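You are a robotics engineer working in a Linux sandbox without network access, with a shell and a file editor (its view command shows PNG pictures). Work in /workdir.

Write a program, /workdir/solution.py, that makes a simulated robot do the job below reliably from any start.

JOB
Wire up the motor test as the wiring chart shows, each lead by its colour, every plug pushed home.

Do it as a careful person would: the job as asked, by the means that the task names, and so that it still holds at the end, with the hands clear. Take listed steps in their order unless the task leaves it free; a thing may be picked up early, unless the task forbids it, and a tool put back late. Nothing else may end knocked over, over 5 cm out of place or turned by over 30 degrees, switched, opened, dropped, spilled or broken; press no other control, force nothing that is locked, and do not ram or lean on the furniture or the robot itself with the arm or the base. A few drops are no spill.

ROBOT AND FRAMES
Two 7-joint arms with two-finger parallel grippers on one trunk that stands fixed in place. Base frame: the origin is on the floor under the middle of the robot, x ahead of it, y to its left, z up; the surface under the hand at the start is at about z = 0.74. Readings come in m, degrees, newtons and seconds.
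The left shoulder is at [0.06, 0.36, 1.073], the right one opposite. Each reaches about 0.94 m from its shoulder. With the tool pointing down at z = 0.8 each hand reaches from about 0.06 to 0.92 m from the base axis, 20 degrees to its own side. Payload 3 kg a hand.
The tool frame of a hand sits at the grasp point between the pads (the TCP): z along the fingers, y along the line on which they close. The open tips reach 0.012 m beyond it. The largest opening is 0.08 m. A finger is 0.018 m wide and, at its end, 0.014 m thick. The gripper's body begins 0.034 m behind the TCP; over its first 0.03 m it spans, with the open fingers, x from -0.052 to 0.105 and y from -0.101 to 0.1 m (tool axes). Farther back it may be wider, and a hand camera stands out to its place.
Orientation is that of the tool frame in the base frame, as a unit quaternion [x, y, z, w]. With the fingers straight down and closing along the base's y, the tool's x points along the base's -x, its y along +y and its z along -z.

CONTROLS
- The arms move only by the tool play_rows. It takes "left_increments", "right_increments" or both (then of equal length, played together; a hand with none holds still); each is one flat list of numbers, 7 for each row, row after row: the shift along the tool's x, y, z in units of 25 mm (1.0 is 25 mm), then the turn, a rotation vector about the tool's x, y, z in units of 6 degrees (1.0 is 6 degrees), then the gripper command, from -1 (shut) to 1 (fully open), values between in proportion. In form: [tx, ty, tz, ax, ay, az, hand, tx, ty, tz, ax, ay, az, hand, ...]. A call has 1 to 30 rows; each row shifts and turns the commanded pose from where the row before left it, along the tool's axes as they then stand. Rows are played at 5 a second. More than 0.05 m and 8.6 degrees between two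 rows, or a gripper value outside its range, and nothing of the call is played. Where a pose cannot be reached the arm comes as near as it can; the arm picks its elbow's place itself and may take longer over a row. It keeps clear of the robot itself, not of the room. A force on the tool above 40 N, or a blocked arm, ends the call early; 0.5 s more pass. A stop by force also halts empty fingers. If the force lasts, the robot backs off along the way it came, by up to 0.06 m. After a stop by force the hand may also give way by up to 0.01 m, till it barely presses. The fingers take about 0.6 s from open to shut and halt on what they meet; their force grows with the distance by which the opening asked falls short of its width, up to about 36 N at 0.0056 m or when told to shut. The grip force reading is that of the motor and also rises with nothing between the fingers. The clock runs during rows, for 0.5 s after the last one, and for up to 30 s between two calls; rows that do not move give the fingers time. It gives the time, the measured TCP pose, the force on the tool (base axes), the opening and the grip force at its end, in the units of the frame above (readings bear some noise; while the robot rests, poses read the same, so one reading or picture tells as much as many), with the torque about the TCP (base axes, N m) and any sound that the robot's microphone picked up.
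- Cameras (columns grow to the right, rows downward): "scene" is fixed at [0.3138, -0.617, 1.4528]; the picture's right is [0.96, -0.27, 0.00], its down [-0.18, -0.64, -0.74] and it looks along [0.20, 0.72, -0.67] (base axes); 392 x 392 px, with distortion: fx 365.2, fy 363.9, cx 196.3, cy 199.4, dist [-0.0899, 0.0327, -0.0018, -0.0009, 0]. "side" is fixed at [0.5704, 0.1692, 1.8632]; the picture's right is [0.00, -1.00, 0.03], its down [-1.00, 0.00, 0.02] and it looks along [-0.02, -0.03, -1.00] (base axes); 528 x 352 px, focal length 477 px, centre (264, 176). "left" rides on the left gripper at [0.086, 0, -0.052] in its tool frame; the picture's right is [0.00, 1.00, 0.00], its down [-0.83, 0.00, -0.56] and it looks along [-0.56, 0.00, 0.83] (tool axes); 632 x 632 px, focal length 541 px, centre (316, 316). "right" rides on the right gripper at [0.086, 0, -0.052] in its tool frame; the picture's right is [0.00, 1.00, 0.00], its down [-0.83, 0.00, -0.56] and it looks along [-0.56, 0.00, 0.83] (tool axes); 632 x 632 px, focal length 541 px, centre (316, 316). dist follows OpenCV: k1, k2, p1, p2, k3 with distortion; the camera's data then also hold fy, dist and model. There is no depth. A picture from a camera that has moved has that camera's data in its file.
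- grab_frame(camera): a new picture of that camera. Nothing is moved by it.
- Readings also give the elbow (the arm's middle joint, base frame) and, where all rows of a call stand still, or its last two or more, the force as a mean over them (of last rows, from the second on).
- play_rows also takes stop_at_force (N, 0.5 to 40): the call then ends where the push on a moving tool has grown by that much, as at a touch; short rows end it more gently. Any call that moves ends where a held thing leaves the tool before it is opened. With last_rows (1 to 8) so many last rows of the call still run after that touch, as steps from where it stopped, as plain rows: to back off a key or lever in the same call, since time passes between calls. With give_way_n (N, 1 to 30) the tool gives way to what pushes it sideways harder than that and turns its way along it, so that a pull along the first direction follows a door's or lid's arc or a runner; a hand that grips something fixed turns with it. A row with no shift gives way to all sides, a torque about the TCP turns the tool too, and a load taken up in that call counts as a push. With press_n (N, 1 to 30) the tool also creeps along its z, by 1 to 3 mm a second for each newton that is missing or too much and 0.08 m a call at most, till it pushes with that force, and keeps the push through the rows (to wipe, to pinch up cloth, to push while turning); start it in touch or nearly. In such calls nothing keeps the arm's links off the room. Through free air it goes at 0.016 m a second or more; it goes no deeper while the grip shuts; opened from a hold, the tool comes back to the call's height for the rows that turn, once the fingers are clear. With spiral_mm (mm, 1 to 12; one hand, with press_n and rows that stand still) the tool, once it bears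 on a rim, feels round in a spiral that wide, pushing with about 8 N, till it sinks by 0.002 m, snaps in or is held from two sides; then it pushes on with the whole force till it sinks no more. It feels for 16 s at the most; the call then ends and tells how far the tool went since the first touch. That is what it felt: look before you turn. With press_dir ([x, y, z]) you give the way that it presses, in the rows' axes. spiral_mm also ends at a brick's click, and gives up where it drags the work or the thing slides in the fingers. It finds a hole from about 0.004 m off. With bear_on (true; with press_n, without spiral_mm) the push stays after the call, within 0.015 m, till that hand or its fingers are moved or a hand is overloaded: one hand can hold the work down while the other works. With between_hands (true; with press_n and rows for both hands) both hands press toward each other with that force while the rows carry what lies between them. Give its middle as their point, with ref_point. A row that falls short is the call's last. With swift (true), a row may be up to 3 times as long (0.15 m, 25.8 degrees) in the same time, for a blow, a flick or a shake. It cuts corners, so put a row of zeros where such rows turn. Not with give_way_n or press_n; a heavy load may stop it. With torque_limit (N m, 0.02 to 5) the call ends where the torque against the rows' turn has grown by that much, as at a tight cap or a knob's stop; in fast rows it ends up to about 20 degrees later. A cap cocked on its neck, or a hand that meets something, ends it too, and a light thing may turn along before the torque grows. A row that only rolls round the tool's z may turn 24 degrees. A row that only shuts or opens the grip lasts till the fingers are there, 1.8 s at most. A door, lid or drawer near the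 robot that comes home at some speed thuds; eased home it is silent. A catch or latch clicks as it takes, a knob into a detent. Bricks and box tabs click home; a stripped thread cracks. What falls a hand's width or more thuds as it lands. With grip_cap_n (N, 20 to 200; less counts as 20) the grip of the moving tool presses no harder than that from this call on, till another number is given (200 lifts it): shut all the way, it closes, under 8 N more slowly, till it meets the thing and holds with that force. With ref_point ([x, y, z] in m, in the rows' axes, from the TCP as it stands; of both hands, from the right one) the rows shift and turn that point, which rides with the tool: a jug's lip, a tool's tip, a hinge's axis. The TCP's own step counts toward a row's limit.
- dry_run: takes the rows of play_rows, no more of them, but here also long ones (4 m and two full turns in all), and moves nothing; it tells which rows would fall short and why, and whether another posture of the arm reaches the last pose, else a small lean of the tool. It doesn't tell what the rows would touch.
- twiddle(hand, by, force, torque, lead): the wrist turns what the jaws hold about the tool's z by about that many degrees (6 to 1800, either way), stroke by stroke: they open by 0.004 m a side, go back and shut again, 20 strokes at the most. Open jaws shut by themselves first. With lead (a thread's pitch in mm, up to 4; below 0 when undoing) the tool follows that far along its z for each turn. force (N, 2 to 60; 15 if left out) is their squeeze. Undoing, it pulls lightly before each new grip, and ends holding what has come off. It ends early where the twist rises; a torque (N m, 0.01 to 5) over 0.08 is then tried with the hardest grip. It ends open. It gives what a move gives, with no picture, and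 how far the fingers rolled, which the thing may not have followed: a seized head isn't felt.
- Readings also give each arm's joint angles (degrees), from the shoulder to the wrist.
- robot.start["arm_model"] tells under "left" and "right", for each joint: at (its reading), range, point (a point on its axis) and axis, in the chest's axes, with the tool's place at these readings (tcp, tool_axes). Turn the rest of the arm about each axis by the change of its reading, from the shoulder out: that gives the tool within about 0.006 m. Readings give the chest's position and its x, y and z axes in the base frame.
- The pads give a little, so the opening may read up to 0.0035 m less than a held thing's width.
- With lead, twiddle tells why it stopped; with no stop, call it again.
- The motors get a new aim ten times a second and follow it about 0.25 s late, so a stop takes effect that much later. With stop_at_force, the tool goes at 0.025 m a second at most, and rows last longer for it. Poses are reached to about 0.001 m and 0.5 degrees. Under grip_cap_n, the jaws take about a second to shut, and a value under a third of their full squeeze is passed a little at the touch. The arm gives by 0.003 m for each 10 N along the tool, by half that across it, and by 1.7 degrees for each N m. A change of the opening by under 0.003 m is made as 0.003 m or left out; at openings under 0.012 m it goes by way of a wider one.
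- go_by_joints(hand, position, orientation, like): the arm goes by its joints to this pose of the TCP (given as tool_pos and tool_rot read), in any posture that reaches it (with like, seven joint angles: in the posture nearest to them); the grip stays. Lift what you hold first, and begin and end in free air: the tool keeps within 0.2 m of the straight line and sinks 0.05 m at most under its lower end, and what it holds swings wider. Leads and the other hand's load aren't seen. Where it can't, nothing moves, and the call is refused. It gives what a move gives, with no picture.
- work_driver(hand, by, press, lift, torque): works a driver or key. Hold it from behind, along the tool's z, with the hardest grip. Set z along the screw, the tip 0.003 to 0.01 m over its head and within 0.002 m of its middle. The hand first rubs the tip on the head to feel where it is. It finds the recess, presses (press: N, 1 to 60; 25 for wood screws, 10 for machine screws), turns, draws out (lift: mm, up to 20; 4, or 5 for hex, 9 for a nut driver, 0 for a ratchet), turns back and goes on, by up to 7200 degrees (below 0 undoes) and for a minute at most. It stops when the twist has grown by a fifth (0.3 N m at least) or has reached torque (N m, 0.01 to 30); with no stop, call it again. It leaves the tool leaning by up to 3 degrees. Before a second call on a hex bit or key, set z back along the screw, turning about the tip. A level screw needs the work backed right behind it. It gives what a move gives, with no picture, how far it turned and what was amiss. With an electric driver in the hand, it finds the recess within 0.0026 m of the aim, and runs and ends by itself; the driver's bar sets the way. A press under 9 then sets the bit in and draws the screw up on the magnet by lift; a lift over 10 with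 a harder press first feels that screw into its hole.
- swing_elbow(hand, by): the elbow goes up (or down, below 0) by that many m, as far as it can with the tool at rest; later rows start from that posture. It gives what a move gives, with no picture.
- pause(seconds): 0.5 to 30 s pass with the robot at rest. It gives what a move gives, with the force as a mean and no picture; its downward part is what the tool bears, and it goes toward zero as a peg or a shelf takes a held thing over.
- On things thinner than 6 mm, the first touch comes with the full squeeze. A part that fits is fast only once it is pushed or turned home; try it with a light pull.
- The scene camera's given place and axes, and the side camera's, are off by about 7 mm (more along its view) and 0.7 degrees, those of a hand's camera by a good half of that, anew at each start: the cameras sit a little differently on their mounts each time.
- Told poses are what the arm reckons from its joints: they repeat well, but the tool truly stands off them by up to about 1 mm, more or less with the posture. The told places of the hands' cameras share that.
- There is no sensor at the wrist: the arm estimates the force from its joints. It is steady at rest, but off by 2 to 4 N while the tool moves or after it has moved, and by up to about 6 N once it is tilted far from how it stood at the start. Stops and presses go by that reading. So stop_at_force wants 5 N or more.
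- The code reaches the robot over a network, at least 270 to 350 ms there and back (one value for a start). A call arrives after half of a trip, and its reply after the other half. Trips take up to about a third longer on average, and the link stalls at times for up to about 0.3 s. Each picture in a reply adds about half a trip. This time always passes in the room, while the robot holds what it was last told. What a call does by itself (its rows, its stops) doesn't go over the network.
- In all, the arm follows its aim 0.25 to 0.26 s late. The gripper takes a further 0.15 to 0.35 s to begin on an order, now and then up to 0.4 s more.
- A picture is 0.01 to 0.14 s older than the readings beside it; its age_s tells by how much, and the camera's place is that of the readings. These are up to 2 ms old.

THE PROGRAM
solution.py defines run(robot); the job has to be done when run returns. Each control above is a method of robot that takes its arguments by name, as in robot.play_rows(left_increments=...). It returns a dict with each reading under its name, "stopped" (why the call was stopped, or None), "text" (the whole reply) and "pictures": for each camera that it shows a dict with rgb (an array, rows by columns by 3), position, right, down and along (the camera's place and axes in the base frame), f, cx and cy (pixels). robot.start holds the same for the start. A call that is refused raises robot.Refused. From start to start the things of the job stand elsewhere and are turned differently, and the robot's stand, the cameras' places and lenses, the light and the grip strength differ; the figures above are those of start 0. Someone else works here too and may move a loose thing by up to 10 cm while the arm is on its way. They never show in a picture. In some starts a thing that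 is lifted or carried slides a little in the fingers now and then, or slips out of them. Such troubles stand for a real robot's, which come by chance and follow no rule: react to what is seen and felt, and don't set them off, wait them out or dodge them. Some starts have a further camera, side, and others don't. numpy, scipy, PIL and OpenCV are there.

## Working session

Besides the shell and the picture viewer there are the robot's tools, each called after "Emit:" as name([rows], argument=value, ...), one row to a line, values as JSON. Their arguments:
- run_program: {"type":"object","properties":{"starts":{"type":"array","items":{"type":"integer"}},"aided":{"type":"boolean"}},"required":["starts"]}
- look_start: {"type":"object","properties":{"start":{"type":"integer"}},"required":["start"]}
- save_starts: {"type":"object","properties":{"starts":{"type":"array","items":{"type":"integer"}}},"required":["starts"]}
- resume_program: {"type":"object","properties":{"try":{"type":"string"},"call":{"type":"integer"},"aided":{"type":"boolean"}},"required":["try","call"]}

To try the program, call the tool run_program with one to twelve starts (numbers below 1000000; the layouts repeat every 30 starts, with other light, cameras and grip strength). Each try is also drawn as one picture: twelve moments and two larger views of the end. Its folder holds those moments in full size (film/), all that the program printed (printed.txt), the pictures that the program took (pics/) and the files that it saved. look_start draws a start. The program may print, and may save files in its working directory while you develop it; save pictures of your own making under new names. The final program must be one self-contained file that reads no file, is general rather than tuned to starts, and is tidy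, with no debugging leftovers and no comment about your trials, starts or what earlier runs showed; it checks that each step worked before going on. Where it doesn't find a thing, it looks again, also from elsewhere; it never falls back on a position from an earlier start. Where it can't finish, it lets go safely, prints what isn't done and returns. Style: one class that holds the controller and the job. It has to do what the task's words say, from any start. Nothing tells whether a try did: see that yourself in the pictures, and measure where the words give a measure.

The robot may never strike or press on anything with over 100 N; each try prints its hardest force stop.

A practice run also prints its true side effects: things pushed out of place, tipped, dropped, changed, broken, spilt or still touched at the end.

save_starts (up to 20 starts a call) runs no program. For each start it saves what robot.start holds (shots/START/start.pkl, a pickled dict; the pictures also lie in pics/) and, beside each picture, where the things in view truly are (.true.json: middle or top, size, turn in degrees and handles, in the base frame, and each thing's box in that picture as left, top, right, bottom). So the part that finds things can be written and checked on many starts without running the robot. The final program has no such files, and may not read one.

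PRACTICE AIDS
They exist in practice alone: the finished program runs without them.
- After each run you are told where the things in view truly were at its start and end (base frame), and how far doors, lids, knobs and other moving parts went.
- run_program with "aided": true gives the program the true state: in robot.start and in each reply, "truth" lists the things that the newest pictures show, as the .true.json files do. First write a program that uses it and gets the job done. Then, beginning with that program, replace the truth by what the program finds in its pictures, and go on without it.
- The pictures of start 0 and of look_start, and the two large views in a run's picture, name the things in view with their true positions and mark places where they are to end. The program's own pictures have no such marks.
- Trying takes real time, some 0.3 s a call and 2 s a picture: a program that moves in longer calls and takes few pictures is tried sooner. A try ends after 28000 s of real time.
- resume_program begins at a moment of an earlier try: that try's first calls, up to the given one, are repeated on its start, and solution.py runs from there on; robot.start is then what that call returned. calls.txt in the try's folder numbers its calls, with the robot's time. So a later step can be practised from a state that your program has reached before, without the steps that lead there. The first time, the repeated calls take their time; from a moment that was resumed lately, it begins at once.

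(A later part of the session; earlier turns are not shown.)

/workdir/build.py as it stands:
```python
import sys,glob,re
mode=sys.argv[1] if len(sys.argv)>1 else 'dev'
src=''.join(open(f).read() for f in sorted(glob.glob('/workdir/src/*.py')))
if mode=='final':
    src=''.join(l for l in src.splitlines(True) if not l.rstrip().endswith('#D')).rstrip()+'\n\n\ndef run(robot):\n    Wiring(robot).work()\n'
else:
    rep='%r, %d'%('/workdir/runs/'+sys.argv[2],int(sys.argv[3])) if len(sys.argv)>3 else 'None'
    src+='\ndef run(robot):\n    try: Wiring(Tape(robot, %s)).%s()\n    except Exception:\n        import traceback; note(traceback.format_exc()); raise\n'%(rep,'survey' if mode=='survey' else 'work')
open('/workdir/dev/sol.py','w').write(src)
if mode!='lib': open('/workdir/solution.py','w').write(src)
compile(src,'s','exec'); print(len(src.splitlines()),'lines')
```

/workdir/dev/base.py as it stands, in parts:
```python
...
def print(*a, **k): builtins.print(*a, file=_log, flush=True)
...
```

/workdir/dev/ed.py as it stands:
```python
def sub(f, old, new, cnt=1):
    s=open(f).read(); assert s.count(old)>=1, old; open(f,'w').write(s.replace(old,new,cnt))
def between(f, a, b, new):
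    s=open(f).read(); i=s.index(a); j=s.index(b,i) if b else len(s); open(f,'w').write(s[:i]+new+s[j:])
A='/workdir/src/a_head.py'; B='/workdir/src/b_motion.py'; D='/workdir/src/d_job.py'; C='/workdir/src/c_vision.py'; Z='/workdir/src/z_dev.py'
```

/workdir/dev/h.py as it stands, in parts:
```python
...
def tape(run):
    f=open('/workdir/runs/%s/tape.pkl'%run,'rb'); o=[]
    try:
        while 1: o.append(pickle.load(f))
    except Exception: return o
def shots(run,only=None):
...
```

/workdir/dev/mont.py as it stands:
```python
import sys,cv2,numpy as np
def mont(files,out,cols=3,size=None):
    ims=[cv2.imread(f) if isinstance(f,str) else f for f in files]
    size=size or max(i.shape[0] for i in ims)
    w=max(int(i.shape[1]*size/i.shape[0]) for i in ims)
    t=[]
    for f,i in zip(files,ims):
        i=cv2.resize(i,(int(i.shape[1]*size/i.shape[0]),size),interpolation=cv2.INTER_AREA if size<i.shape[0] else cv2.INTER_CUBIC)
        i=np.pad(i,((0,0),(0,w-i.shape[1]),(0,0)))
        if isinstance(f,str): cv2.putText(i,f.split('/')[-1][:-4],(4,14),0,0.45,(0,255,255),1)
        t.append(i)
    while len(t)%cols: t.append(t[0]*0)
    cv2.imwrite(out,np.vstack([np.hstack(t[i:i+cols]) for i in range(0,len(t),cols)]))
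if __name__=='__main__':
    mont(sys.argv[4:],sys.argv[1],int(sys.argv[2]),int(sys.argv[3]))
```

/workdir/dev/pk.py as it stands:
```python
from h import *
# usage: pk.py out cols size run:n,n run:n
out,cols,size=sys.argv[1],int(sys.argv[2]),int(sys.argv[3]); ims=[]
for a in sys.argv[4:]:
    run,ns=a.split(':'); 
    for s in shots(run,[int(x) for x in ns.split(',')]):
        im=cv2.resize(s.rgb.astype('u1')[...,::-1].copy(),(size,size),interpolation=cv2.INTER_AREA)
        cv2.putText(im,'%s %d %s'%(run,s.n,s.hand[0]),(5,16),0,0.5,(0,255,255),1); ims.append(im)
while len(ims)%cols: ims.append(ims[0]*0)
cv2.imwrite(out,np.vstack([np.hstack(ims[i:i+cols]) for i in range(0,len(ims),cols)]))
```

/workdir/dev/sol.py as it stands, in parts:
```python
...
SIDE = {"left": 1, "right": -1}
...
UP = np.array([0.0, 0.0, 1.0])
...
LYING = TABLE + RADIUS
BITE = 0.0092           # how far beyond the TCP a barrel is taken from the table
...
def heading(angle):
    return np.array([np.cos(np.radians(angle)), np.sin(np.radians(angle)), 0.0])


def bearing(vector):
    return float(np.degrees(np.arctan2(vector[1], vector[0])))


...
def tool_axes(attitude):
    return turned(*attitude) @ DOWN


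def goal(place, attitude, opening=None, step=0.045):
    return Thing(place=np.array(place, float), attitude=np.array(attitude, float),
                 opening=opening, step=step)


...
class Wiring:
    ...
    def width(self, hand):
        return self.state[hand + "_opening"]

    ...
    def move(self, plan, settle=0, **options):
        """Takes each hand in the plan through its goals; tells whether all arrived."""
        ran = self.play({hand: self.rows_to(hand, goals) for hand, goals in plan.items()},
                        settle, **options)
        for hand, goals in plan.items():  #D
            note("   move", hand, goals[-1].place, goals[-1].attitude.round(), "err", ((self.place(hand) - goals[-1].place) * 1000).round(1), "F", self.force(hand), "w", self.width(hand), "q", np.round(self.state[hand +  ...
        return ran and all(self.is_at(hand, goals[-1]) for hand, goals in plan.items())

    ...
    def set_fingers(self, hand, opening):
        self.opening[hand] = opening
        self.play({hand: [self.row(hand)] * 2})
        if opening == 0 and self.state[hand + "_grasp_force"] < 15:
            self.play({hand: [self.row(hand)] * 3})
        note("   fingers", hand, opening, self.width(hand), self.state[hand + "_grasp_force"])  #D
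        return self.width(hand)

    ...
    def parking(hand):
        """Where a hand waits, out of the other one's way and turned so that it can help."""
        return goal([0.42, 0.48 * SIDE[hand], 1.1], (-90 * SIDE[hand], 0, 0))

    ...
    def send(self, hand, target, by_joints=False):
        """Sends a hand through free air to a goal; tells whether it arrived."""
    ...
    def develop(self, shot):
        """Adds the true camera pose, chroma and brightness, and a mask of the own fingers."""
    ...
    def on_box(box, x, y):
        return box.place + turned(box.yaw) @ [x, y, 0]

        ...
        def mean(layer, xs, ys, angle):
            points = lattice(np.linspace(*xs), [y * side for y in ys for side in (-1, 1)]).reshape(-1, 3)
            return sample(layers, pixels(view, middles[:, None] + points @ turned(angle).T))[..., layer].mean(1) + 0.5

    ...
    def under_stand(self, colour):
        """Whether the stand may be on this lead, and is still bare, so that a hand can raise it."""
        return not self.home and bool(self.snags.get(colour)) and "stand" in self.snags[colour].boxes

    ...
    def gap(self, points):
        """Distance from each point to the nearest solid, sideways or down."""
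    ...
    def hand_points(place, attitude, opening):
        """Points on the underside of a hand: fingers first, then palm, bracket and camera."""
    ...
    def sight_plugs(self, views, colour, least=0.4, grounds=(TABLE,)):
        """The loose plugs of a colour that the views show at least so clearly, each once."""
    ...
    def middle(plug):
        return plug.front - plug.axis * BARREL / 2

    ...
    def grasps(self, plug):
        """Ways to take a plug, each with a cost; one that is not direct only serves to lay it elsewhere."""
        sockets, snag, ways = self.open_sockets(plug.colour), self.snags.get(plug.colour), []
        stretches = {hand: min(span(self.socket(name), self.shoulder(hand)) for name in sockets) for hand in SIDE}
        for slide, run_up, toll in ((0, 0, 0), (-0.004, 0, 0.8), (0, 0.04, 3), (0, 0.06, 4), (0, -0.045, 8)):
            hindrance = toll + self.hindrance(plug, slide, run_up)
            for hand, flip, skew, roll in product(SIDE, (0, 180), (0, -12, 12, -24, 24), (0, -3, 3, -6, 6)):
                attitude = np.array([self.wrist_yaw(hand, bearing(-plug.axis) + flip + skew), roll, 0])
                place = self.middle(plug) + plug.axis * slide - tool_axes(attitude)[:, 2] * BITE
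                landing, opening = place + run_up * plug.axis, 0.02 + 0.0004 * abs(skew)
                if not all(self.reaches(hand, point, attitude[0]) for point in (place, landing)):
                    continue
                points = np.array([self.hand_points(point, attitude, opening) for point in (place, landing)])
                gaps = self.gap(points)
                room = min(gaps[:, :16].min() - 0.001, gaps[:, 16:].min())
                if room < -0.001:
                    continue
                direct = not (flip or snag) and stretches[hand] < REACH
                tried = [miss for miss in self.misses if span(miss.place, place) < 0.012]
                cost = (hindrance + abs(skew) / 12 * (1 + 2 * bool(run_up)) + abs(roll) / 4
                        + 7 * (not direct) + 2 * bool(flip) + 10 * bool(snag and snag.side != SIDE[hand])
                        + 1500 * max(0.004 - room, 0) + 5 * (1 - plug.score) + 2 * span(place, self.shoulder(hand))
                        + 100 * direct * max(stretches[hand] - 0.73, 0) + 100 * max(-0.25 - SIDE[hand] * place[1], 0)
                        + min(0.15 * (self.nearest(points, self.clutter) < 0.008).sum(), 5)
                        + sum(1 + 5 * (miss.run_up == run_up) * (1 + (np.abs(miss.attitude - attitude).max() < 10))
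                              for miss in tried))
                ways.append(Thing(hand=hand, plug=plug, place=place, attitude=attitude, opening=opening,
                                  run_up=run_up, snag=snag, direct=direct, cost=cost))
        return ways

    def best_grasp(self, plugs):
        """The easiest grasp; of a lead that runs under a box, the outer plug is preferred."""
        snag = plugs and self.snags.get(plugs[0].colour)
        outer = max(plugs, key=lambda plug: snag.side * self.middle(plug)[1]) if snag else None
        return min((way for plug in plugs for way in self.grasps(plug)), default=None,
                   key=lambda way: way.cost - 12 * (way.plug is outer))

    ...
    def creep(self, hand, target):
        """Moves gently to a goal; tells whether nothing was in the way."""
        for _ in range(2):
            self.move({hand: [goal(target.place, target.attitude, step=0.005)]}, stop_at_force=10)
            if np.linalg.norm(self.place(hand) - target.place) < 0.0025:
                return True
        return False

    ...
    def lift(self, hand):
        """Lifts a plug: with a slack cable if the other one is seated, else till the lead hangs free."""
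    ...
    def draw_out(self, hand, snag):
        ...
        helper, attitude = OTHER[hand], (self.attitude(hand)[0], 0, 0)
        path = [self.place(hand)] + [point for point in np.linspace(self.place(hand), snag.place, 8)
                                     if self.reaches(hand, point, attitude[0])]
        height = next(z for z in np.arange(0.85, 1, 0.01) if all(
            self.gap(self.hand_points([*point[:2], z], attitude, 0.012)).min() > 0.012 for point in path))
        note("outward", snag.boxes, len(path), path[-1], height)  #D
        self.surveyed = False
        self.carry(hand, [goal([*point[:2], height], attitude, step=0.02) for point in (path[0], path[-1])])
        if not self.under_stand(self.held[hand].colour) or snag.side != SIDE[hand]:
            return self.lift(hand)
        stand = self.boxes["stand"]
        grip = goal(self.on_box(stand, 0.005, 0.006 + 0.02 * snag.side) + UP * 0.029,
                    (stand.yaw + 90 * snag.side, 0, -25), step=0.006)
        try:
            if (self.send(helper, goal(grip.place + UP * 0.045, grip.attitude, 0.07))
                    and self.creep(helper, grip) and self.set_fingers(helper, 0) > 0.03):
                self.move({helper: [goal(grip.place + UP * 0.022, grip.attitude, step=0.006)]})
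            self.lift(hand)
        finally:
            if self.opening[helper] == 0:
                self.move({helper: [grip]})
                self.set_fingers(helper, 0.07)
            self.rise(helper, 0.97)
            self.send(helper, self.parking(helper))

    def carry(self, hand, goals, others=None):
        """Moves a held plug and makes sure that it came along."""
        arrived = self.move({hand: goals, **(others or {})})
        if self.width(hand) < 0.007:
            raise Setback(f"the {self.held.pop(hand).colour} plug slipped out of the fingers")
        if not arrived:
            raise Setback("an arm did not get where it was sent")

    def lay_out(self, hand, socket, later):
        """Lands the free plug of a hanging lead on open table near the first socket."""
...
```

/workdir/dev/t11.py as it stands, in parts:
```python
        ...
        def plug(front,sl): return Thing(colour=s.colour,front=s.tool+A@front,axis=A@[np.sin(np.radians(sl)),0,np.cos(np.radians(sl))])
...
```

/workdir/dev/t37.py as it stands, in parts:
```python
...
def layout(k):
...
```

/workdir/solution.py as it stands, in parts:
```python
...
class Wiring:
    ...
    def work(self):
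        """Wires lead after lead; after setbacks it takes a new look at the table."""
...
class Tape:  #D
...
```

```bash
cd /workdir; for s in 22 27; do echo "## $s"; grep "SNAGS\|outward\|PULL\|SHIFTS\|SETBACK\|grasp \|STOP\|right\|Error\|held" runs/031_start$s/log.txt | tail -n +5 | cut -c1-200; done
```

```text
## 22
  9   10 SNAGS {'black': {'ammeter'}, 'red': {'stand'}}
 10   38    swing right [ 0.42 -0.48  1.1 ] [90.  0.  0.] [ -17  -31   -2  145   -1   66 -107] None
 12   42 grasp red left [0.4362 0.3778 0.7551] [-17.   0.   0.]  0 cost 8.7 score 0.80 [0.4362 0.3778 0.7459] 163 TRUE [([0.432, 0.379, 0.746], -197.0, 90), ([0.42, 0.34, 0.746], -197.0, 90)]
 17   51 PULL 4:2 7:2
 17   51 outward {'stand'} 9 [0.5961 0.387  0.773 ] 0.85
 22   58 PULL 11:3 11:2 11:1 11:4 11:2
 23   63    move right [0.578  0.2331 0.847 ] [ 83.   0. -25.] err [-2.6  1.6  3. ] F [-0.4  0.5  0.9] w 0.07 q [ 30  53  22  83  -2  28 -41]
 24   66    move right [0.578  0.2331 0.802 ] [ 83.   0. -25.] err [-0.2 -0.3 -0.6] F [-0.2 -1.2  1.1] w 0.07 q [ 31  58  22  80  -3  25 -42]
 25   68    fingers right 0 0.0517 28.8
 26   70 STOP stopped in row 4 (right hand): the held thing left the tool; the commanded pose is now the measured one
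 26   70    move right [0.578  0.2331 0.824 ] [ 83.   0. -25.] err [4.5 0.1 8.7] F [-3.2 -1.6  6.9] w 0.0 q [ 30  55  22  81  -3  26 -41]
 29   74 PULL 15:2 19:2 23:2
 33   80 STOP stopped in row 2 (left hand): the held thing left the tool; the commanded pose is now the measured one
 34   82 STOP stopped in row 6 (right hand): the force on the tool passed its limit at 50 N (the readings are from after the stop); the commanded pose is now the measured one
 34   82    move right [0.578  0.2331 0.802 ] [ 83.   0. -25.] err [ 5.1  1.1 30.9] F [-1.9 -2.8  4. ] w 0.0 q [ 30  56  22  81  -3  25 -41]
 35   84    fingers right 0.07 0.0702 0.2
 36   86    move right [0.5832 0.234  0.97  ] [ 83.  -1. -26.] err [-1.   0.5 -1.1] F [ 1.2 -0.2 -0.3] w 0.0702 q [ 28  43  25  83  -1  36 -39]
 37   89    swing right [ 0.42 -0.48  1.1 ] [90.  0.  0.] [ -17  -31   -1  145   -1   66 -108] None
 37   89 SETBACK the red plug slipped out of the fingers
 38   92    swing right [ 0.42 -0.48  1.1 ] [0. 0. 0.] [-20 -31   1 145   1  66 -19] None
 40   97    move right [ 0.5746 -0.36    1.1541] [ 0.  0. 22.] err [ 0.2 -0.6 -0.2] F [-1.   1.   0.4] w 0.044 q [-12   6  13  96  -1 100   1]
 43  100    move right [ 0.6346 -0.1     1.1541] [ 0.  0. 22.] err [-0.1  0.  -0.2] F [-1.4  2.7  0.6] w 0.044 q [  8  33  21  60  -1 109  28]
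 46  104    move right [ 0.3542 -0.14    1.1171] [0. 0. 3.] err [ 0.7 -0.5 -0.5] F [-1.1  0.4  0.2] w 0.044 q [  9 -36  22 143  15  74  23]
 48  104 SHIFTS red {}
## 27
  9   11 SNAGS {'green': {'supply', 'stand'}}
 10   40    swing right [ 0.42 -0.48  1.1 ] [90.  0.  0.] [ -17  -31   -2  145   -1   66 -108] None
 12   43 grasp green left [0.5575 0.3529 0.755 ] [-4.  0.  0.]  0 cost 8.9 score 0.83 [0.5575 0.3529 0.7458] 176 TRUE [([0.555, 0.353, 0.746], -184.0, 90), ([0.552, 0.312, 0.746], -184.0, 90)]
 17   53 PULL 4:4 7:4
 17   53 outward {'supply', 'stand'} 9 [0.8233 0.3956 0.811 ] 0.85
 24   63 PULL 11:4 11:2 11:2 11:2 11:2 11:3 11:3
 25   69    move right [0.6653 0.2386 0.847 ] [ 88.   0. -25.] err [-0.9  0.7  1.2] F [ 1.6 -1.3 -1.1] w 0.0699 q [ 32  71  22  47  -2  48 -52]
 26   71    move right [0.6653 0.2386 0.802 ] [ 88.   0. -25.] err [ 0.1  0.9 -0.4] F [ 1.5 -1.5  0.1] w 0.0699 q [ 33  78  21  41  -2  46 -52]
 27   74    fingers right 0 0.0419 30.7
 28   76    move right [0.6653 0.2386 0.824 ] [ 88.   0. -25.] err [-0.9 -0.5 -0.2] F [ -0.2  -3.4 -16.3] w 0.0419 q [ 32  74  22  44  -2  47 -52]
 31   80 PULL 15:2 19:3 23:4
 40   92 PULL 27:5 31:5 35:6 39:6 43:10 47:1 51:3 54:2 58:3
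 41   94    move right [0.6653 0.2386 0.802 ] [ 88.   0. -25.] err [-0.4 -0.1  0.6] F [  0.6   0.5 -14.1] w 0.0419 q [ 33  77  21  42  -2  46 -52]
 42   97    fingers right 0.07 0.0699 0.0
 43   99    move right [0.6637 0.2371 0.97  ] [ 89.   0. -25.] err [ 0.3  1.3 -1.3] F [-0.9 -1.4  0.3] w 0.0699 q [ 31  61  23  48  -1  56 -49]
 44  103    swing right [ 0.42 -0.48  1.1 ] [90.  0.  0.] [ -17  -31   -1  145   -1   66 -108] None
 57  119 PULL 58:2 58:3 58:2 58:3 58:2 58:0 58:3 58:2 58:2 58:3 55:1 51:1 48:2
 58  119 held score 3.72 sides 0.75 face 0.86 front [4.5 0.2 3.4] slant 171.2 TRUE [[5.8, 0.2, 11.9, -169.0, 169]]
 64  135    swing right [ 0.42 -0.48  1.1 ] [0. 0. 0.] [-19 -31   0 145   0  66 -19] None
 67  142    move right [ 0.5746 -0.36    1.1541] [ 0.  0. 22.] err [ 0.1 -0.4  0.2] F [0.4 0.2 0.8] w 0.0439 q [-12   7  12  95  -1 100   1]
 70  145    move right [ 0.6346 -0.1     1.1541] [ 0.  0. 22.] err [-0.2 -0.3  0.2] F [ 0.1 -0.8  0.4] w 0.0439 q [  9  32  20  60  -1 109  28]
 73  150    move right [ 0.3542 -0.14    1.1171] [0. 0. 3.] err [ 0.8  1.6 -0.6] F [ 0.8 -0.5  1.4] w 0.0439 q [  9 -35  23 142  15  74  23]
 75  150 SHIFTS green {}
```

```bash
cd /workdir && cat > dev/e53.py <<'E'
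from ed import *
between(D,'''        if not self.under_stand(self.held[hand].colour) or snag.side''','''    def carry(self''','''        if not self.under_stand(self.held[hand].colour) or snag.side != SIDE[hand]:
            return self.lift(hand)
        rest = self.raise_stand(helper, snag.side)
        try:
            self.lift(hand)
        finally:
            if rest and self.width(helper) > 0.03:
                self.move({helper: [rest]})
            self.set_fingers(helper, 0.07)
            self.send(helper, self.parking(helper))

    def raise_stand(self, hand, side):
        """Takes the motor beside its saddle and raises that end of the stand; gives the goal that lowers it."""
        stand = self.boxes["stand"]
        attitude = (stand.yaw + 90 * side, 0, -25)
        for along, height in ((0.024, 0.031), (0.028, 0.033), (0.021, 0.034)):
            grip = self.on_box(stand, 0.005, 0.006 + along * side) + UP * height
            if not (self.send(hand, goal(grip + UP * 0.045, attitude, 0.07)) and self.creep(hand, goal(grip, attitude))):
                break
            if (0.036 < self.set_fingers(hand, 0) < 0.046
                    and self.move({hand: [goal(grip + UP * 0.022, attitude, step=0.006)]})):
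                return goal(grip - UP * 0.002, attitude, step=0.006)
            self.set_fingers(hand, 0.07)
        return None

''')
sub(A,'''
''','''
''')
E
cd dev && python3 e53.py && cd .. && python3 build.py lib && cat dev/sol.py dev/x3.py > solution.py
```

```text
1654 lines
```

Emit:
run_program(starts=[22,12,21,13], aided=true)

```text
start 22: the program ran to its end; ended at 127 s after 63 calls; force stops 0; side effects: none; picture: runs/032_start22/film.png
truly, at the start (base frame, m): red lead middle [0.553, 0.321, 0.742]; red plug middle [0.432, 0.379, 0.746], turned -107.0 degrees; red plug middle [0.42, 0.34, 0.746], turned -107.0 degrees; yellow lead middle [0.768, -0.337, 0.742]; yellow plug middle [0.644, -0.285, 0.746], turned -104.0 degrees; yellow plug middle [0.634, -0.324, 0.746], turned -104.0 degrees; blue lead middle [0.672, 0.52, 0.742]; blue plug middle [0.557, 0.59, 0.746], turned -113.0 degrees; blue plug middle [0.541, 0.553, 0.746], turned -113.0 degrees; black lead middle [0.75, -0.094, 0.743]; black plug middle [0.615, -0.1, 0.746], turned -78.0 degrees; black plug middle [0.624, -0.141, 0.746], turned -81.0 degrees; green lead middle [0.79, 0.438, 0.742]; green plug middle [0.658, 0.413, 0.746], turned -71.0 degrees; green plug middle [0.672, 0.375, 0.746], turned -71.0 degrees; purple lead middle [0.657, -0.14, 0.742]
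truly, at the end (base frame, m): red lead middle [0.458, 0.409, 0.744]; red plug middle [0.399, 0.314, 0.746], turned 111.0 degrees; red plug middle [0.602, 0.471, 0.746], turned -66.0 degrees; yellow lead middle [0.768, -0.337, 0.742]; yellow plug middle [0.644, -0.285, 0.746], turned -104.0 degrees; yellow plug middle [0.634, -0.324, 0.746], turned -104.0 degrees; blue lead middle [0.672, 0.52, 0.742]; blue plug middle [0.557, 0.59, 0.746], turned -113.0 degrees; blue plug middle [0.541, 0.553, 0.746], turned -113.0 degrees; black lead middle [0.75, -0.094, 0.743]; black plug middle [0.615, -0.1, 0.746], turned -78.0 degrees; black plug middle [0.624, -0.141, 0.746], turned -81.0 degrees; green lead middle [0.79, 0.438, 0.742]; green plug middle [0.658, 0.413, 0.746], turned -71.0 degrees; green plug middle [0.672, 0.375, 0.746], turned -71.0 degrees; purple lead middle [0.657, -0.14, 0.742]

start 12: the program ran to its end; ended at 163 s after 78 calls; force stops 0; side effects: none; picture: runs/032_start12/film.png
truly, at the start (base frame, m): red lead middle [0.581, 0.373, 0.742]; red plug middle [0.447, 0.382, 0.746], turned -85.0 degrees; red plug middle [0.45, 0.342, 0.746], turned -85.0 degrees; yellow lead middle [0.781, -0.349, 0.742]; yellow plug middle [0.648, -0.328, 0.746], turned -90.0 degrees; yellow plug middle [0.648, -0.368, 0.746], turned -90.0 degrees; blue lead middle [0.711, 0.42, 0.742]; blue plug middle [0.582, 0.454, 0.746], turned -97.0 degrees; blue plug middle [0.577, 0.414, 0.746], turned -93.0 degrees; black lead middle [0.599, -0.246, 0.746]; black plug middle [0.476, -0.198, 0.746], turned -103.0 degrees; black plug middle [0.467, -0.238, 0.746], turned -103.0 degrees; green lead middle [0.547, 0.189, 0.771]; green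 plug middle [0.426, 0.188, 0.746], turned -85.0 degrees; green plug middle [0.429, 0.147, 0.746], turned -85.0 degrees; purple lead middle [0.664, -0.228, 0.742]
truly, at the end (base frame, m): red lead middle [0.581, 0.373, 0.742]; red plug middle [0.447, 0.382, 0.746], turned -85.0 degrees; red plug middle [0.45, 0.342, 0.746], turned -85.0 degrees; yellow lead middle [0.781, -0.349, 0.742]; yellow plug middle [0.648, -0.328, 0.746], turned -90.0 degrees; yellow plug middle [0.648, -0.368, 0.746], turned -90.0 degrees; blue lead middle [0.711, 0.42, 0.742]; blue plug middle [0.582, 0.454, 0.746], turned -97.0 degrees; blue plug middle [0.577, 0.414, 0.746], turned -93.0 degrees; black lead middle [0.599, -0.246, 0.746]; black plug middle [0.476, -0.198, 0.746], turned -103.0 degrees; black plug middle [0.467, -0.238, 0.746], turned -103.0 degrees; green lead middle [0.319, 0.016, 0.744]; green plug middle [0.339, -0.083, 0.746], turned -56.0 degrees; green plug middle [0.301, 0.18, 0.747], turned -2.0 degrees; purple lead middle [0.664, -0.228, 0.742]

start 21: the program ran to its end; ended at 138 s after 69 calls; force stops 0; side effects: none; picture: runs/032_start21/film.png
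truly, at the start (base frame, m): red lead middle [0.503, 0.193, 0.761]; red plug middle [0.422, 0.274, 0.746], turned -126.0 degrees; red plug middle [0.398, 0.242, 0.746], turned -126.0 degrees; yellow lead middle [0.677, -0.365, 0.742]; yellow plug middle [0.543, -0.356, 0.746], turned -85.0 degrees; yellow plug middle [0.547, -0.396, 0.746], turned -85.0 degrees; blue lead middle [0.646, 0.419, 0.742]; blue plug middle [0.513, 0.438, 0.746], turned -90.0 degrees; blue plug middle [0.513, 0.398, 0.746], turned -90.0 degrees; black lead middle [0.519, -0.168, 0.744]; black plug middle [0.402, -0.099, 0.746], turned -89.0 degrees; black plug middle [0.403, -0.139, 0.746], turned -89.0 degrees; green lead middle [0.702, 0.314, 0.742]; green plug middle [0.568, 0.326, 0.746], turned -87.0 degrees; green plug middle [0.57, 0.286, 0.746], turned -87.0 degrees; purple lead middle [0.53, -0.2, 0.742]
truly, at the end (base frame, m): red lead middle [0.538, 0.238, 0.765]; red plug middle [0.436, 0.344, 0.747], turned -163.0 degrees; red plug middle [0.432, 0.165, 0.748], turned -77.0 degrees; yellow lead middle [0.677, -0.365, 0.742]; yellow plug middle [0.543, -0.356, 0.746], turned -85.0 degrees; yellow plug middle [0.547, -0.396, 0.746], turned -85.0 degrees; blue lead middle [0.646, 0.419, 0.742]; blue plug middle [0.513, 0.438, 0.746], turned -90.0 degrees; blue plug middle [0.513, 0.398, 0.746], turned -90.0 degrees; black lead middle [0.519, -0.168, 0.744]; black plug middle [0.402, -0.099, 0.746], turned -89.0 degrees; black plug middle [0.403, -0.139, 0.746], turned -89.0 degrees; green lead middle [0.702, 0.314, 0.742]; green plug middle [0.568, 0.326, 0.746], turned -87.0 degrees; green plug middle [0.57, 0.286, 0.746], turned -87.0 degrees; purple lead middle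 [0.53, -0.2, 0.742]

start 13: the program ran to its end; ended at 141 s after 73 calls; force stops 0; side effects: none; picture: runs/032_start13/film.png
truly, at the start (base frame, m): red lead middle [0.592, 0.308, 0.742]; red plug middle [0.457, 0.322, 0.746], turned -82.0 degrees; red plug middle [0.463, 0.281, 0.746], turned -82.0 degrees; yellow lead middle [0.768, -0.493, 0.742]; yellow plug middle [0.675, -0.396, 0.746], turned -128.0 degrees; yellow plug middle [0.651, -0.427, 0.746], turned -128.0 degrees; blue lead middle [0.652, 0.389, 0.742]; blue plug middle [0.518, 0.374, 0.746], turned -75.0 degrees; blue plug middle [0.529, 0.336, 0.746], turned -75.0 degrees; black lead middle [0.601, -0.2, 0.77]; black plug middle [0.496, -0.212, 0.746], turned -86.0 degrees; black plug middle [0.499, -0.252, 0.746], turned -86.0 degrees; green lead middle [0.609, 0.185, 0.742]; green plug middle [0.502, 0.193, 0.746], turned -125.0 degrees; green plug middle [0.479, 0.16, 0.746], turned -125.0 degrees; purple lead middle [0.673, -0.293, 0.742]
truly, at the end (base frame, m): red lead middle [0.592, 0.308, 0.742]; red plug middle [0.457, 0.322, 0.746], turned -82.0 degrees; red plug middle [0.463, 0.281, 0.746], turned -82.0 degrees; yellow lead middle [0.768, -0.493, 0.742]; yellow plug middle [0.675, -0.396, 0.746], turned -128.0 degrees; yellow plug middle [0.651, -0.427, 0.746], turned -128.0 degrees; blue lead middle [0.652, 0.389, 0.742]; blue plug middle [0.518, 0.374, 0.746], turned -75.0 degrees; blue plug middle [0.529, 0.336, 0.746], turned -75.0 degrees; black lead middle [0.601, -0.2, 0.77]; black plug middle [0.496, -0.212, 0.746], turned -86.0 degrees; black plug middle [0.499, -0.252, 0.746], turned -86.0 degrees; green lead middle [0.359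, -0.015, 0.744]; green plug middle [0.42, -0.104, 0.746], turned -46.0 degrees; green plug middle [0.382, 0.158, 0.746], turned 138.0 degrees; purple lead middle [0.673, -0.293, 0.742]
```

```bash
cd /workdir; for s in 22 12 21 13; do echo "## $s"; grep "SNAGS\|outward\|PULL\|SHIFTS\|SETBACK\|STOP\|fingers right\|Error\|held\| -25\.\]" runs/032_start$s/log.txt | cut -c1-130; done
```

```text
## 22
  9   10 SNAGS {'black': {'ammeter'}, 'red': {'stand'}}
 17   50 PULL 4:1 6:3
 17   50 outward {'stand'} 9 [0.5963 0.3871 0.773 ] 0.85
 23   58 PULL 9:1 11:4 11:2 11:2 11:4 11:2
 24   63    move right [0.5789 0.2371 0.849 ] [ 83.   0. -25.] err [0.  1.6 2.3] F [-0.8  0.5  1.3] w 0.07 q [ 30  54  22  81  -2 
 25   66    move right [0.5789 0.2371 0.804 ] [ 83.   0. -25.] err [-0.3 -0.5 -0.7] F [ 0.2 -0.9  0.2] w 0.07 q [ 31  59  22  79  
 26   68    fingers right 0 0.0418 29.2
 27   69    move right [0.5789 0.2371 0.826 ] [ 83.   0. -25.] err [ 1.4 -2.1 -1.7] F [ -0.6  -1.9 -17.9] w 0.0418 q [ 30  56  22 
 30   73 PULL 15:3 19:2 23:3
 39   84 PULL 27:1 31:2 35:2 39:1 43:4 47:3 51:1 54:2 58:2
 40   86    move right [0.5789 0.2371 0.802 ] [ 83.   0. -25.] err [-0.3  0.7  1.6] F [  2.5   3.2 -12.4] w 0.0418 q [ 31  59  22 
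 41   89    fingers right 0.07 0.07 0.0
 47  100 PULL 58:4 58:3 55:3 51:2 48:3
 48  100 held score 3.95 sides 0.61 face 1.00 front [14.1  0.4  8.4] slant 91.2 TRUE [[4.4, -0.4, 8.9, -160.0, 91]]
 63  126 SHIFTS red {}
## 12
  9   10 SNAGS {'green': {'stand', 'supply'}}
 17   52 PULL 4:4 6:2
 17   52 outward {'stand', 'supply'} 9 [0.7064 0.2981 0.811 ] 0.85
 26   65 PULL 9:2 11:2 11:1 11:3 11:2 11:2 11:4 11:1 11:1
 27   70    move right [0.5672 0.1331 0.849 ] [ 90.   0. -25.] err [ 2.7 -0.6  0.9] F [-1.1  0.3  1.5] w 0.07 q [ 20  42  24 102  
 28   73    move right [0.5672 0.1331 0.804 ] [ 90.   0. -25.] err [0.6 0.1 0.1] F [-1.7  0.   1.7] w 0.07 q [ 21  47  23 101  10 
 29   75    fingers right 0 0.0418 29.4
 30   77    move right [0.5672 0.1331 0.826 ] [ 90.   0. -25.] err [-1.  -1.2 -0.6] F [ -1.7   0.5 -16.1] w 0.0418 q [ 21  44  24 
 33   82 PULL 15:2 19:1 23:4
 42   94 PULL 27:1 31:3 35:3 39:2 43:3 47:2 51:2 54:3 58:2
 43   96    move right [0.5672 0.1331 0.802 ] [ 90.   0. -25.] err [-1.2  1.1  2.6] F [-3.   1.1 -4.2] w 0.0418 q [ 21  47  24 101
 44   99    fingers right 0.07 0.0699 0.0
 45  101    move right [0.5663 0.1334 0.97  ] [ 90.  -0. -25.] err [ 0.8 -1.1 -2.2] F [0.7 1.8 1.2] w 0.0699 q [ 18  29  27 103  1
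 58  119 PULL 58:2 58:2 58:2 58:2 58:1 58:3 58:3 58:2 58:3 55:2 51:3 48:3
 59  119 held score 4.30 sides 0.60 face 1.00 front [12.5  0.1  9.4] slant 89.4 TRUE [[2.6, 0.5, 9.1, -160.0, 89]]
 78  162 SHIFTS green {}
## 21
  9    9 SNAGS {'black': {'voltmeter'}, 'red': {'stand'}, 'purple': {'voltmeter'}}
 17   49 PULL 4:1 6:1
 17   49 outward {'stand'} 9 [0.5551 0.2924 0.773 ] 0.85
 22   56 PULL 9:1 11:1 11:1 11:1 11:0
 23   61    move right [0.5667 0.1419 0.849 ] [ 94.   0. -25.] err [1.4 1.2 2. ] F [ 0.2 -0.2  1.4] w 0.07 q [ 20  43  25 100  10 
 24   64    move right [0.5667 0.1419 0.804 ] [ 94.   0. -25.] err [ 0.9 -1.1 -0.6] F [0.2 0.1 0.3] w 0.07 q [ 21  48  24  98   9 
 25   66    fingers right 0 0.0418 37.2
 26   68    move right [0.5667 0.1419 0.826 ] [ 94.   0. -25.] err [1.5 0.4 0.8] F [  0.2   0.3 -17.8] w 0.0418 q [ 21  46  24  99
 29   72 PULL 15:2 19:2 23:2
 39   87 PULL 27:2 31:3 35:3 39:2 43:1 47:1 51:1 54:2 58:3
 40   89    move right [0.5667 0.1419 0.802 ] [ 94.   0. -25.] err [-0.1  0.8  1.7] F [  1.3   2.7 -12.1] w 0.0419 q [ 22  48  24 
 41   91    fingers right 0.07 0.0698 0.2
 42   93    move right [0.5666 0.1422 0.97  ] [ 94.  -0. -25.] err [ 0.3 -1.4 -2. ] F [ 0.5 -0.9 -0.5] w 0.0698 q [ 18  31  28 100
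 51  106 PULL 58:1 58:1 58:2 58:2 58:1 55:1 51:1 48:1
 52  106 held score 4.40 sides 0.63 face 0.86 front [13.1 -0.6  8.7] slant 90.9 TRUE [[3.6, -0.2, 8.9, -160.0, 91]]
 69  136 SHIFTS red {}
## 13
  9   10 SNAGS {'black': {'voltmeter'}, 'green': {'supply', 'stand'}}
 17   50 PULL 4:2 6:1
 17   50 outward {'supply', 'stand'} 9 [0.7585 0.2465 0.811 ] 0.85
 25   61 PULL 9:2 11:1 11:2 11:3 11:1 11:2 11:1 11:1
 26   66    move right [0.606  0.0757 0.849 ] [ 89.   0. -25.] err [ 0.5 -0.2  0.2] F [-1.9  2.3  0.5] w 0.0699 q [ 15  40  23 104
 27   68    move right [0.606  0.0757 0.804 ] [ 89.   0. -25.] err [-1.1  0.2  0.5] F [-3.1  2.2  1.3] w 0.0699 q [ 16  46  23 102
 28   71    fingers right 0 0.0418 28.6
 29   72    move right [0.606  0.0757 0.826 ] [ 89.   0. -25.] err [-0.6  1.1 -5.8] F [ -3.7   2.8 -17.8] w 0.0418 q [ 16  44  23 
 32   76 PULL 15:2 19:2 23:1
 42   90 PULL 27:3 31:1 35:2 39:1 43:2 47:1 51:0 54:2 58:2
 43   92    move right [0.606  0.0757 0.802 ] [ 89.   0. -25.] err [-0.9  0.4  3.4] F [-4.6  3.6 -7.5] w 0.0418 q [ 16  46  23 102
 44   94    fingers right 0.07 0.0699 0.0
 57  112 PULL 58:2 58:1 58:3 58:1 58:1 58:2 58:3 58:3 55:3 51:2 48:2
 58  112 held score 3.70 sides 0.50 face 0.93 front [13.1  0.1  8.2] slant 90.0 TRUE [[3.8, -0.3, 8.6, -160.0, 90]]
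 73  140 SHIFTS green {}
```

```bash
cd /workdir/dev && cat > t42.py <<'E'
from t37 import *
w=layout(14)
w.home={'stand C':'purple','stand D':'green','stand A':'black','voltmeter NEG':'purple','voltmeter POS':'green'}
rng=np.random.default_rng(0)
def room(mid,ang,skew,roll,tilt,flip):
    att=np.array([ang+180+flip+skew,roll,tilt]); s=np.radians(abs(skew)); t=np.radians(abs(tilt))
    opening=0.008+0.012/np.cos(s)+0.018*np.tan(s)
    bite=min(BITE,1) if not tilt else (0.012*np.cos(t)+0.009*np.sin(t)-0.005)/np.cos(t)
    place=mid-tool_axes(att)[:,2]*bite
    g=w.gap(w.hand_points(place,att,opening)); return min(g[:16].min()-0.001,g[16:].min())
sets={'now':((0,12,-12,24,-24),(0,)),'skew48':((0,12,-12,24,-24,36,-36,48,-48),(0,)),'tilt':((0,12,-12,24,-24),(0,20,-20)),'both':((0,12,-12,24,-24,36,-36,48,-48),(0,20,-20)),'skew60':((0,12,-12,24,-24,36,-36,48,-48,60,-60),(0,))}
def best(mid,ang,k):
    return max(room(mid,ang,s,r,t,f) for s in sets[k][0] for t in sets[k][1] for r in(0,6,-6) for f in(0,180))
print({k:round(best(np.array([0.527,0.195,LYING]),54,k),4) for k in sets})
res=[]
while len(res)<250:
    mid=np.array([rng.uniform(0.4,0.62),rng.uniform(-0.3,0.3),LYING]); ang=rng.uniform(0,360)
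    line=mid+np.linspace(-0.03,0.028,8)[:,None]*heading(ang); d=w.gap(mid[None]*[1,1,0])[0]
    if w.gap(line*[1,1,0]).min()<0.004 or d>0.08: continue
    res.append([d]+[best(mid,ang,k)>-0.001 for k in sets])
res=np.array(res)
for a,b in((0,0.015),(0.015,0.025),(0.025,0.04),(0.04,0.06),(0.06,0.08)):
    m=(res[:,0]>a)&(res[:,0]<=b); print(a,b,m.sum(),dict(zip(sets,res[m,1:].mean(0).round(2))))
E
time python3 t42.py
```

```text
{'now': np.float64(0.005), 'skew48': np.float64(0.0066), 'tilt': np.float64(0.0083), 'both': np.float64(0.0118), 'skew60': np.float64(0.0066)}
0 0.015 5 {'now': np.float64(0.0), 'skew48': np.float64(0.2), 'tilt': np.float64(0.0), 'both': np.float64(0.2), 'skew60': np.float64(0.2)}
0.015 0.025 25 {'now': np.float64(0.24), 'skew48': np.float64(0.48), 'tilt': np.float64(0.28), 'both': np.float64(0.52), 'skew60': np.float64(0.52)}
0.025 0.04 52 {'now': np.float64(0.79), 'skew48': np.float64(0.94), 'tilt': np.float64(0.88), 'both': np.float64(0.98), 'skew60': np.float64(0.98)}
0.04 0.06 68 {'now': np.float64(0.97), 'skew48': np.float64(1.0), 'tilt': np.float64(1.0), 'both': np.float64(1.0), 'skew60': np.float64(1.0)}
0.06 0.08 100 {'now': np.float64(1.0), 'skew48': np.float64(1.0), 'tilt': np.float64(1.0), 'both': np.float64(1.0), 'skew60': np.float64(1.0)}
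real	1m14.191s
user	1m12.406s
sys	0m0.243s
```

```bash
cd /workdir/dev && grep -n "box \|SETBACK\|home \|spot" ../runs/025_start14/log.txt | tail -32 | cut -c1-200; python3 - <<'E'
from h import *
t=tape('025_start14'); 
ns=[n for n,(name,kw,r) in enumerate(t) if name=='grab_frame' and n>235]; print(ns[:40])
E
```

```text
9:  9    9 box supply [(([0.682, 0.123]), 3, (0.89)), (([0.627, 0.125]), 0, (-0.05)), (([0.661, 0.152]), -36, (-0.14))]
10:  9    9 box switch [(([ 0.696, -0.031]), 1, (1.31)), (([ 0.703, -0.001]), -36, (0.62)), (([ 0.706, -0.06 ]), 36, (0.51))]
11:  9    9 box ammeter [(([ 0.679, -0.161]), 7, (1.22)), (([ 0.518, -0.159]), -1, (0.86)), (([ 0.678, -0.126]), -21, (0.51))]
12:  9    9 box voltmeter [(([ 0.518, -0.159]), -1, (1.17)), (([ 0.518, -0.129]), -21, (0.59)), (([ 0.52 , -0.191]), 27, (0.6))]
13:  9    9 box stand [(([0.559, 0.05 ]), -2, (1.06)), (([0.557, 0.086]), 0, (0.45)), (([0.554, 0.017]), 0, (0.39))]
28: 18   43 spot [0.34  0.1   0.746] cost 0.0 room 0.167 apart 0.262 anchor 0.235
33: 21   51 SETBACK the green plug lay the wrong way in the fingers 
34: 21   51 spot [0.42  0.32  0.746] cost 0.0 room 0.172 apart 0.062 anchor 0.234
50: 39   86 box supply [(([0.668, 0.123]), 17, (0.88)), (([0.618, 0.12 ]), 6, (-0.02)), (([0.662, 0.159]), -45, (-0.05))]
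51: 39   86 box ammeter [(([ 0.679, -0.161]), 7, (1.21)), (([ 0.518, -0.159]), -1, (0.87)), (([ 0.68 , -0.124]), -23, (0.5))]
64: 49  117 spot [0.34  0.1   0.746] cost 0.0 room 0.167 apart 0.088 anchor 0.235
93: 72  166 home stand D True [ 0.8  0.3 13.2] tip_error 1.5
104: 85  186 box ammeter [(([ 0.679, -0.161]), 7, (1.21)), (([ 0.518, -0.159]), -1, (0.87)), (([ 0.68 , -0.127]), -20, (0.5))]
144:119  265 home voltmeter POS True [ 1.4  0.7 14. ] tip_error 1.5
156:129  289 spot [ 0.4   -0.34   0.746] cost 0.0 room 0.162 apart 0.061 anchor 0.241
184:151  338 home voltmeter NEG True [ 1.  -0.2 13.5] tip_error 1.6
237:198  425 home stand C True [ 1.1 -0.2 17.3] tip_error 1.6
251:208  450 spot [0.4   0.1   0.746] cost 0.7 room 0.107 apart 0.057 anchor 0.198
285:236  508 home stand A True [ 3.  -0.1 16.2] tip_error 1.6
296:249  529 box ammeter [(([ 0.679, -0.161]), 7, (1.21)), (([ 0.681, -0.127]), -20, (0.49)), (([ 0.519, -0.159]), 1, (0.66))]
320:269  571 SETBACK no black plug could be found and taken 
358:298  632 SETBACK no black plug could be found and taken 
367:309  652 box ammeter [(([ 0.679, -0.161]), 7, (1.21)), (([ 0.679, -0.126]), -20, (0.5)), (([ 0.519, -0.159]), 1, (0.66))]
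469:374  778 SETBACK no black plug could be found and taken 
509:403  839 SETBACK no black plug could be found and taken 
535:425  884 SETBACK no black plug could be found and taken 
544:436  904 box ammeter [(([ 0.679, -0.161]), 7, (1.2)), (([ 0.679, -0.126]), -20, (0.5)), (([ 0.519, -0.159]), 0, (0.66))]
551:445  918 box ammeter [(([ 0.679, -0.161]), 7, (1.2)), (([ 0.679, -0.126]), -20, (0.5)), (([ 0.519, -0.159]), 1, (0.67))]
[242, 243, 245, 246, 248, 249, 252, 255, 257, 259, 261, 263, 267, 269, 273, 276, 280, 282, 285, 287, 289, 292, 296, 298, 302, 303, 305, 306, 308, 309, 312, 315, 318, 322, 324, 327, 331, 333, 336, 340]
```

```bash
cd /workdir/dev && cat > t43.py <<'E'
from t37 import *
w=layout(14)
w.boxes['supply'].place[:2]=0.668,0.123; w.boxes['supply'].yaw=17
w.home={'stand C':'purple','stand D':'green','stand A':'black','voltmeter NEG':'purple','voltmeter POS':'green'}
ss=shots('025_start14',[242,243,245,246,248,249,252,255,257,259,261,263,267,269])
for s in ss:
    v=w.develop(s); ps=w.sight_plugs([v],'black',0.25)
    for p in ps:
        g=w.best_grasp([p]); print(s.n,s.hand,w.middle(p),round(bearing(p.axis)),round(p.score,2),g and (g.hand,g.attitude.round(),g.run_up,round(g.cost,1)),[(t['centre'],t['yaw']-90,t['tilt']) for t in s.truth if t['name']=='black plug'])
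E
python3 t43.py; python3 pk.py ../v/a.png 3 480 025_start14:245,248,252
```

```text
245 left [0.5262 0.1913 0.746 ] 53 0.58 ('left', array([-103.,    6.,    0.]), 0, np.float64(11.3)) [([0.528, 0.195, 0.746], -127.0, 90), ([0.593, 0.145, 0.783], 18.0, 1)]
246 right [0.6318 0.0642 0.746 ] -89 0.3 None [([0.528, 0.195, 0.746], -127.0, 90), ([0.593, 0.145, 0.783], 18.0, 1)]
248 left [0.5268 0.192  0.746 ] 53 0.56 ('left', array([-103.,    6.,    0.]), 0, np.float64(11.3)) [([0.528, 0.195, 0.746], -127.0, 90), ([0.593, 0.145, 0.783], 18.0, 1)]
252 left [0.5264 0.1924 0.746 ] 53 0.49 ('left', array([-103.,    6.,    0.]), 0.04, np.float64(18.6)) [([0.528, 0.195, 0.746], -127.0, 90), ([0.593, 0.145, 0.783], 18.0, 1)]
255 left [0.5271 0.1922 0.746 ] 53 0.57 ('left', array([-103.,    3.,    0.]), 0, np.float64(11.2)) [([0.528, 0.195, 0.746], -127.0, 90), ([0.593, 0.145, 0.783], 18.0, 1)]
```

View /workdir/v/a.png

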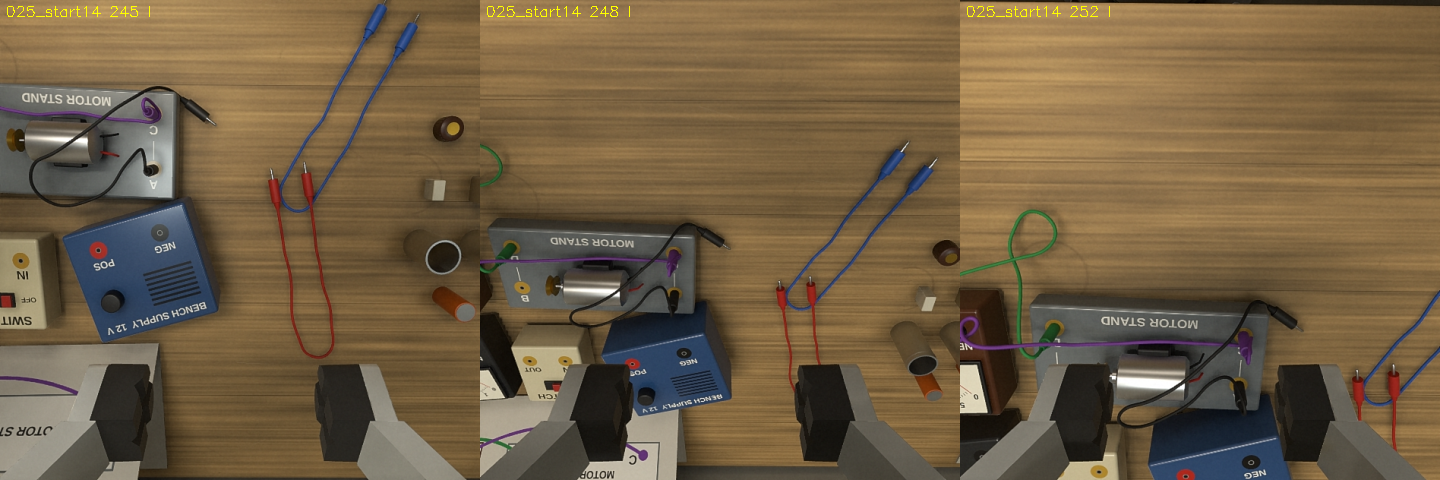

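```bash
cd /workdir/dev && cat > t44.py <<'E'
import importlib.util,sys,numpy as np
spec=importlib.util.spec_from_file_location('o','/workdir/runs/025_start14/solution.py'); o=importlib.util.module_from_spec(spec); spec.loader.exec_module(o)
o.note=lambda *a:None
class W(o.Wiring):
    def best_grasp(self,plugs):
        g=super().best_grasp(plugs)
        if self.robot.n>240:
            print(self.robot.n,[(self.middle(p),round(o.bearing(p.axis)),round(p.score,2)) for p in plugs],g and g.attitude)
            if plugs: print({k:(b.place,round(b.yaw,1)) for k,b in self.boxes.items()},self.home)
            if self.robot.n>254: raise SystemExit
        return g
W(o.Tape(None,'/workdir/runs/025_start14',9999)).work()
E
time python3 t44.py 2>&1 | tail -12 | cut -c1-420
```

```text
249 [] None
252 [(array([0.5264, 0.1924, 0.746 ]), 53, np.float64(0.49))] None
{'supply': (array([0.6684, 0.1227, 0.811 ]), 16.6), 'switch': (array([ 0.6963, -0.0312,  0.791 ]), 0.7), 'ammeter': (array([ 0.6793, -0.1614,  0.791 ]), 7.2), 'voltmeter': (array([ 0.5184, -0.1567,  0.791 ]), -0.7), 'stand': (array([0.5591, 0.0523, 0.773 ]), -2.3)} {'stand D': 'green', 'voltmeter POS': 'green', 'voltmeter NEG': 'purple', 'stand C': 'purple', 'stand A': 'black'}
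255 [(array([0.5271, 0.1922, 0.746 ]), 53, np.float64(0.57))] None
{'supply': (array([0.6684, 0.1227, 0.811 ]), 16.6), 'switch': (array([ 0.6963, -0.0312,  0.791 ]), 0.7), 'ammeter': (array([ 0.6793, -0.1614,  0.791 ]), 7.2), 'voltmeter': (array([ 0.5184, -0.1567,  0.791 ]), -0.7), 'stand': (array([0.5591, 0.0523, 0.773 ]), -2.3)} {'stand D': 'green', 'voltmeter POS': 'green', 'voltmeter NEG': 'purple', 'stand C': 'purple', 'stand A': 'black'}
real	1m12.876s
user	1m7.908s
sys	0m3.388s
```

```bash
cd /workdir && cat > dev/e54.py <<'E'
from ed import *
sub(D,'''            for hand, flip, skew, roll in product(SIDE, (0, 180), (0, -12, 12, -24, 24), (0, -3, 3, -6, 6)):
''','''            skews = range(-24, 25, 12) if run_up else range(-48, 49, 12)
            for hand, flip, skew, roll in product(SIDE, (0, 180), skews, (0, -3, 3, -6, 6)):
''')
sub(D,'''landing, opening = place + run_up * plug.axis, 0.02 + 0.0004 * abs(skew)''','''landing, opening = place + run_up * plug.axis, 0.02 + 0.0003 * abs(skew) + 4e-6 * skew ** 2''')
E
cd dev && python3 e54.py && cd .. && python3 build.py dev && cd dev && sed -i "s/^w.home=/w.boxes['stand'].place[:2]=0.5591,0.0523; w.boxes['stand'].yaw=-2.3\nw.home=/" t43.py && python3 t43.py | cut -c1-130; python3 -c "
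import numpy as np
for s in (0,12,24,36,48): r=np.radians(s); print(s, round(0.02+0.0003*s+4e-6*s*s,4), round(0.008+0.012/np.cos(r)+0.018*np.tan(r),4))"
```

```text
1655 lines
245 left [0.5262 0.1913 0.746 ] 53 0.58 ('left', array([-91.,   0.,   0.]), 0, np.float64(9.6)) [([0.528, 0.195, 0.746], -127.0, 9
246 right [0.6318 0.0642 0.746 ] -89 0.3 None [([0.528, 0.195, 0.746], -127.0, 90), ([0.593, 0.145, 0.783], 18.0, 1)]
248 left [0.5268 0.192  0.746 ] 53 0.56 ('left', array([-91.,   3.,   0.]), 0, np.float64(9.2)) [([0.528, 0.195, 0.746], -127.0, 9
252 left [0.5264 0.1924 0.746 ] 53 0.49 ('left', array([-91.,   3.,   0.]), 0, np.float64(19.4)) [([0.528, 0.195, 0.746], -127.0, 
255 left [0.5271 0.1922 0.746 ] 53 0.57 ('left', array([-91.,   3.,   0.]), 0, np.float64(9.7)) [([0.528, 0.195, 0.746], -127.0, 9
0 0.02 0.02
12 0.0242 0.0241
24 0.0295 0.0291
36 0.036 0.0359
48 0.0436 0.0459
```

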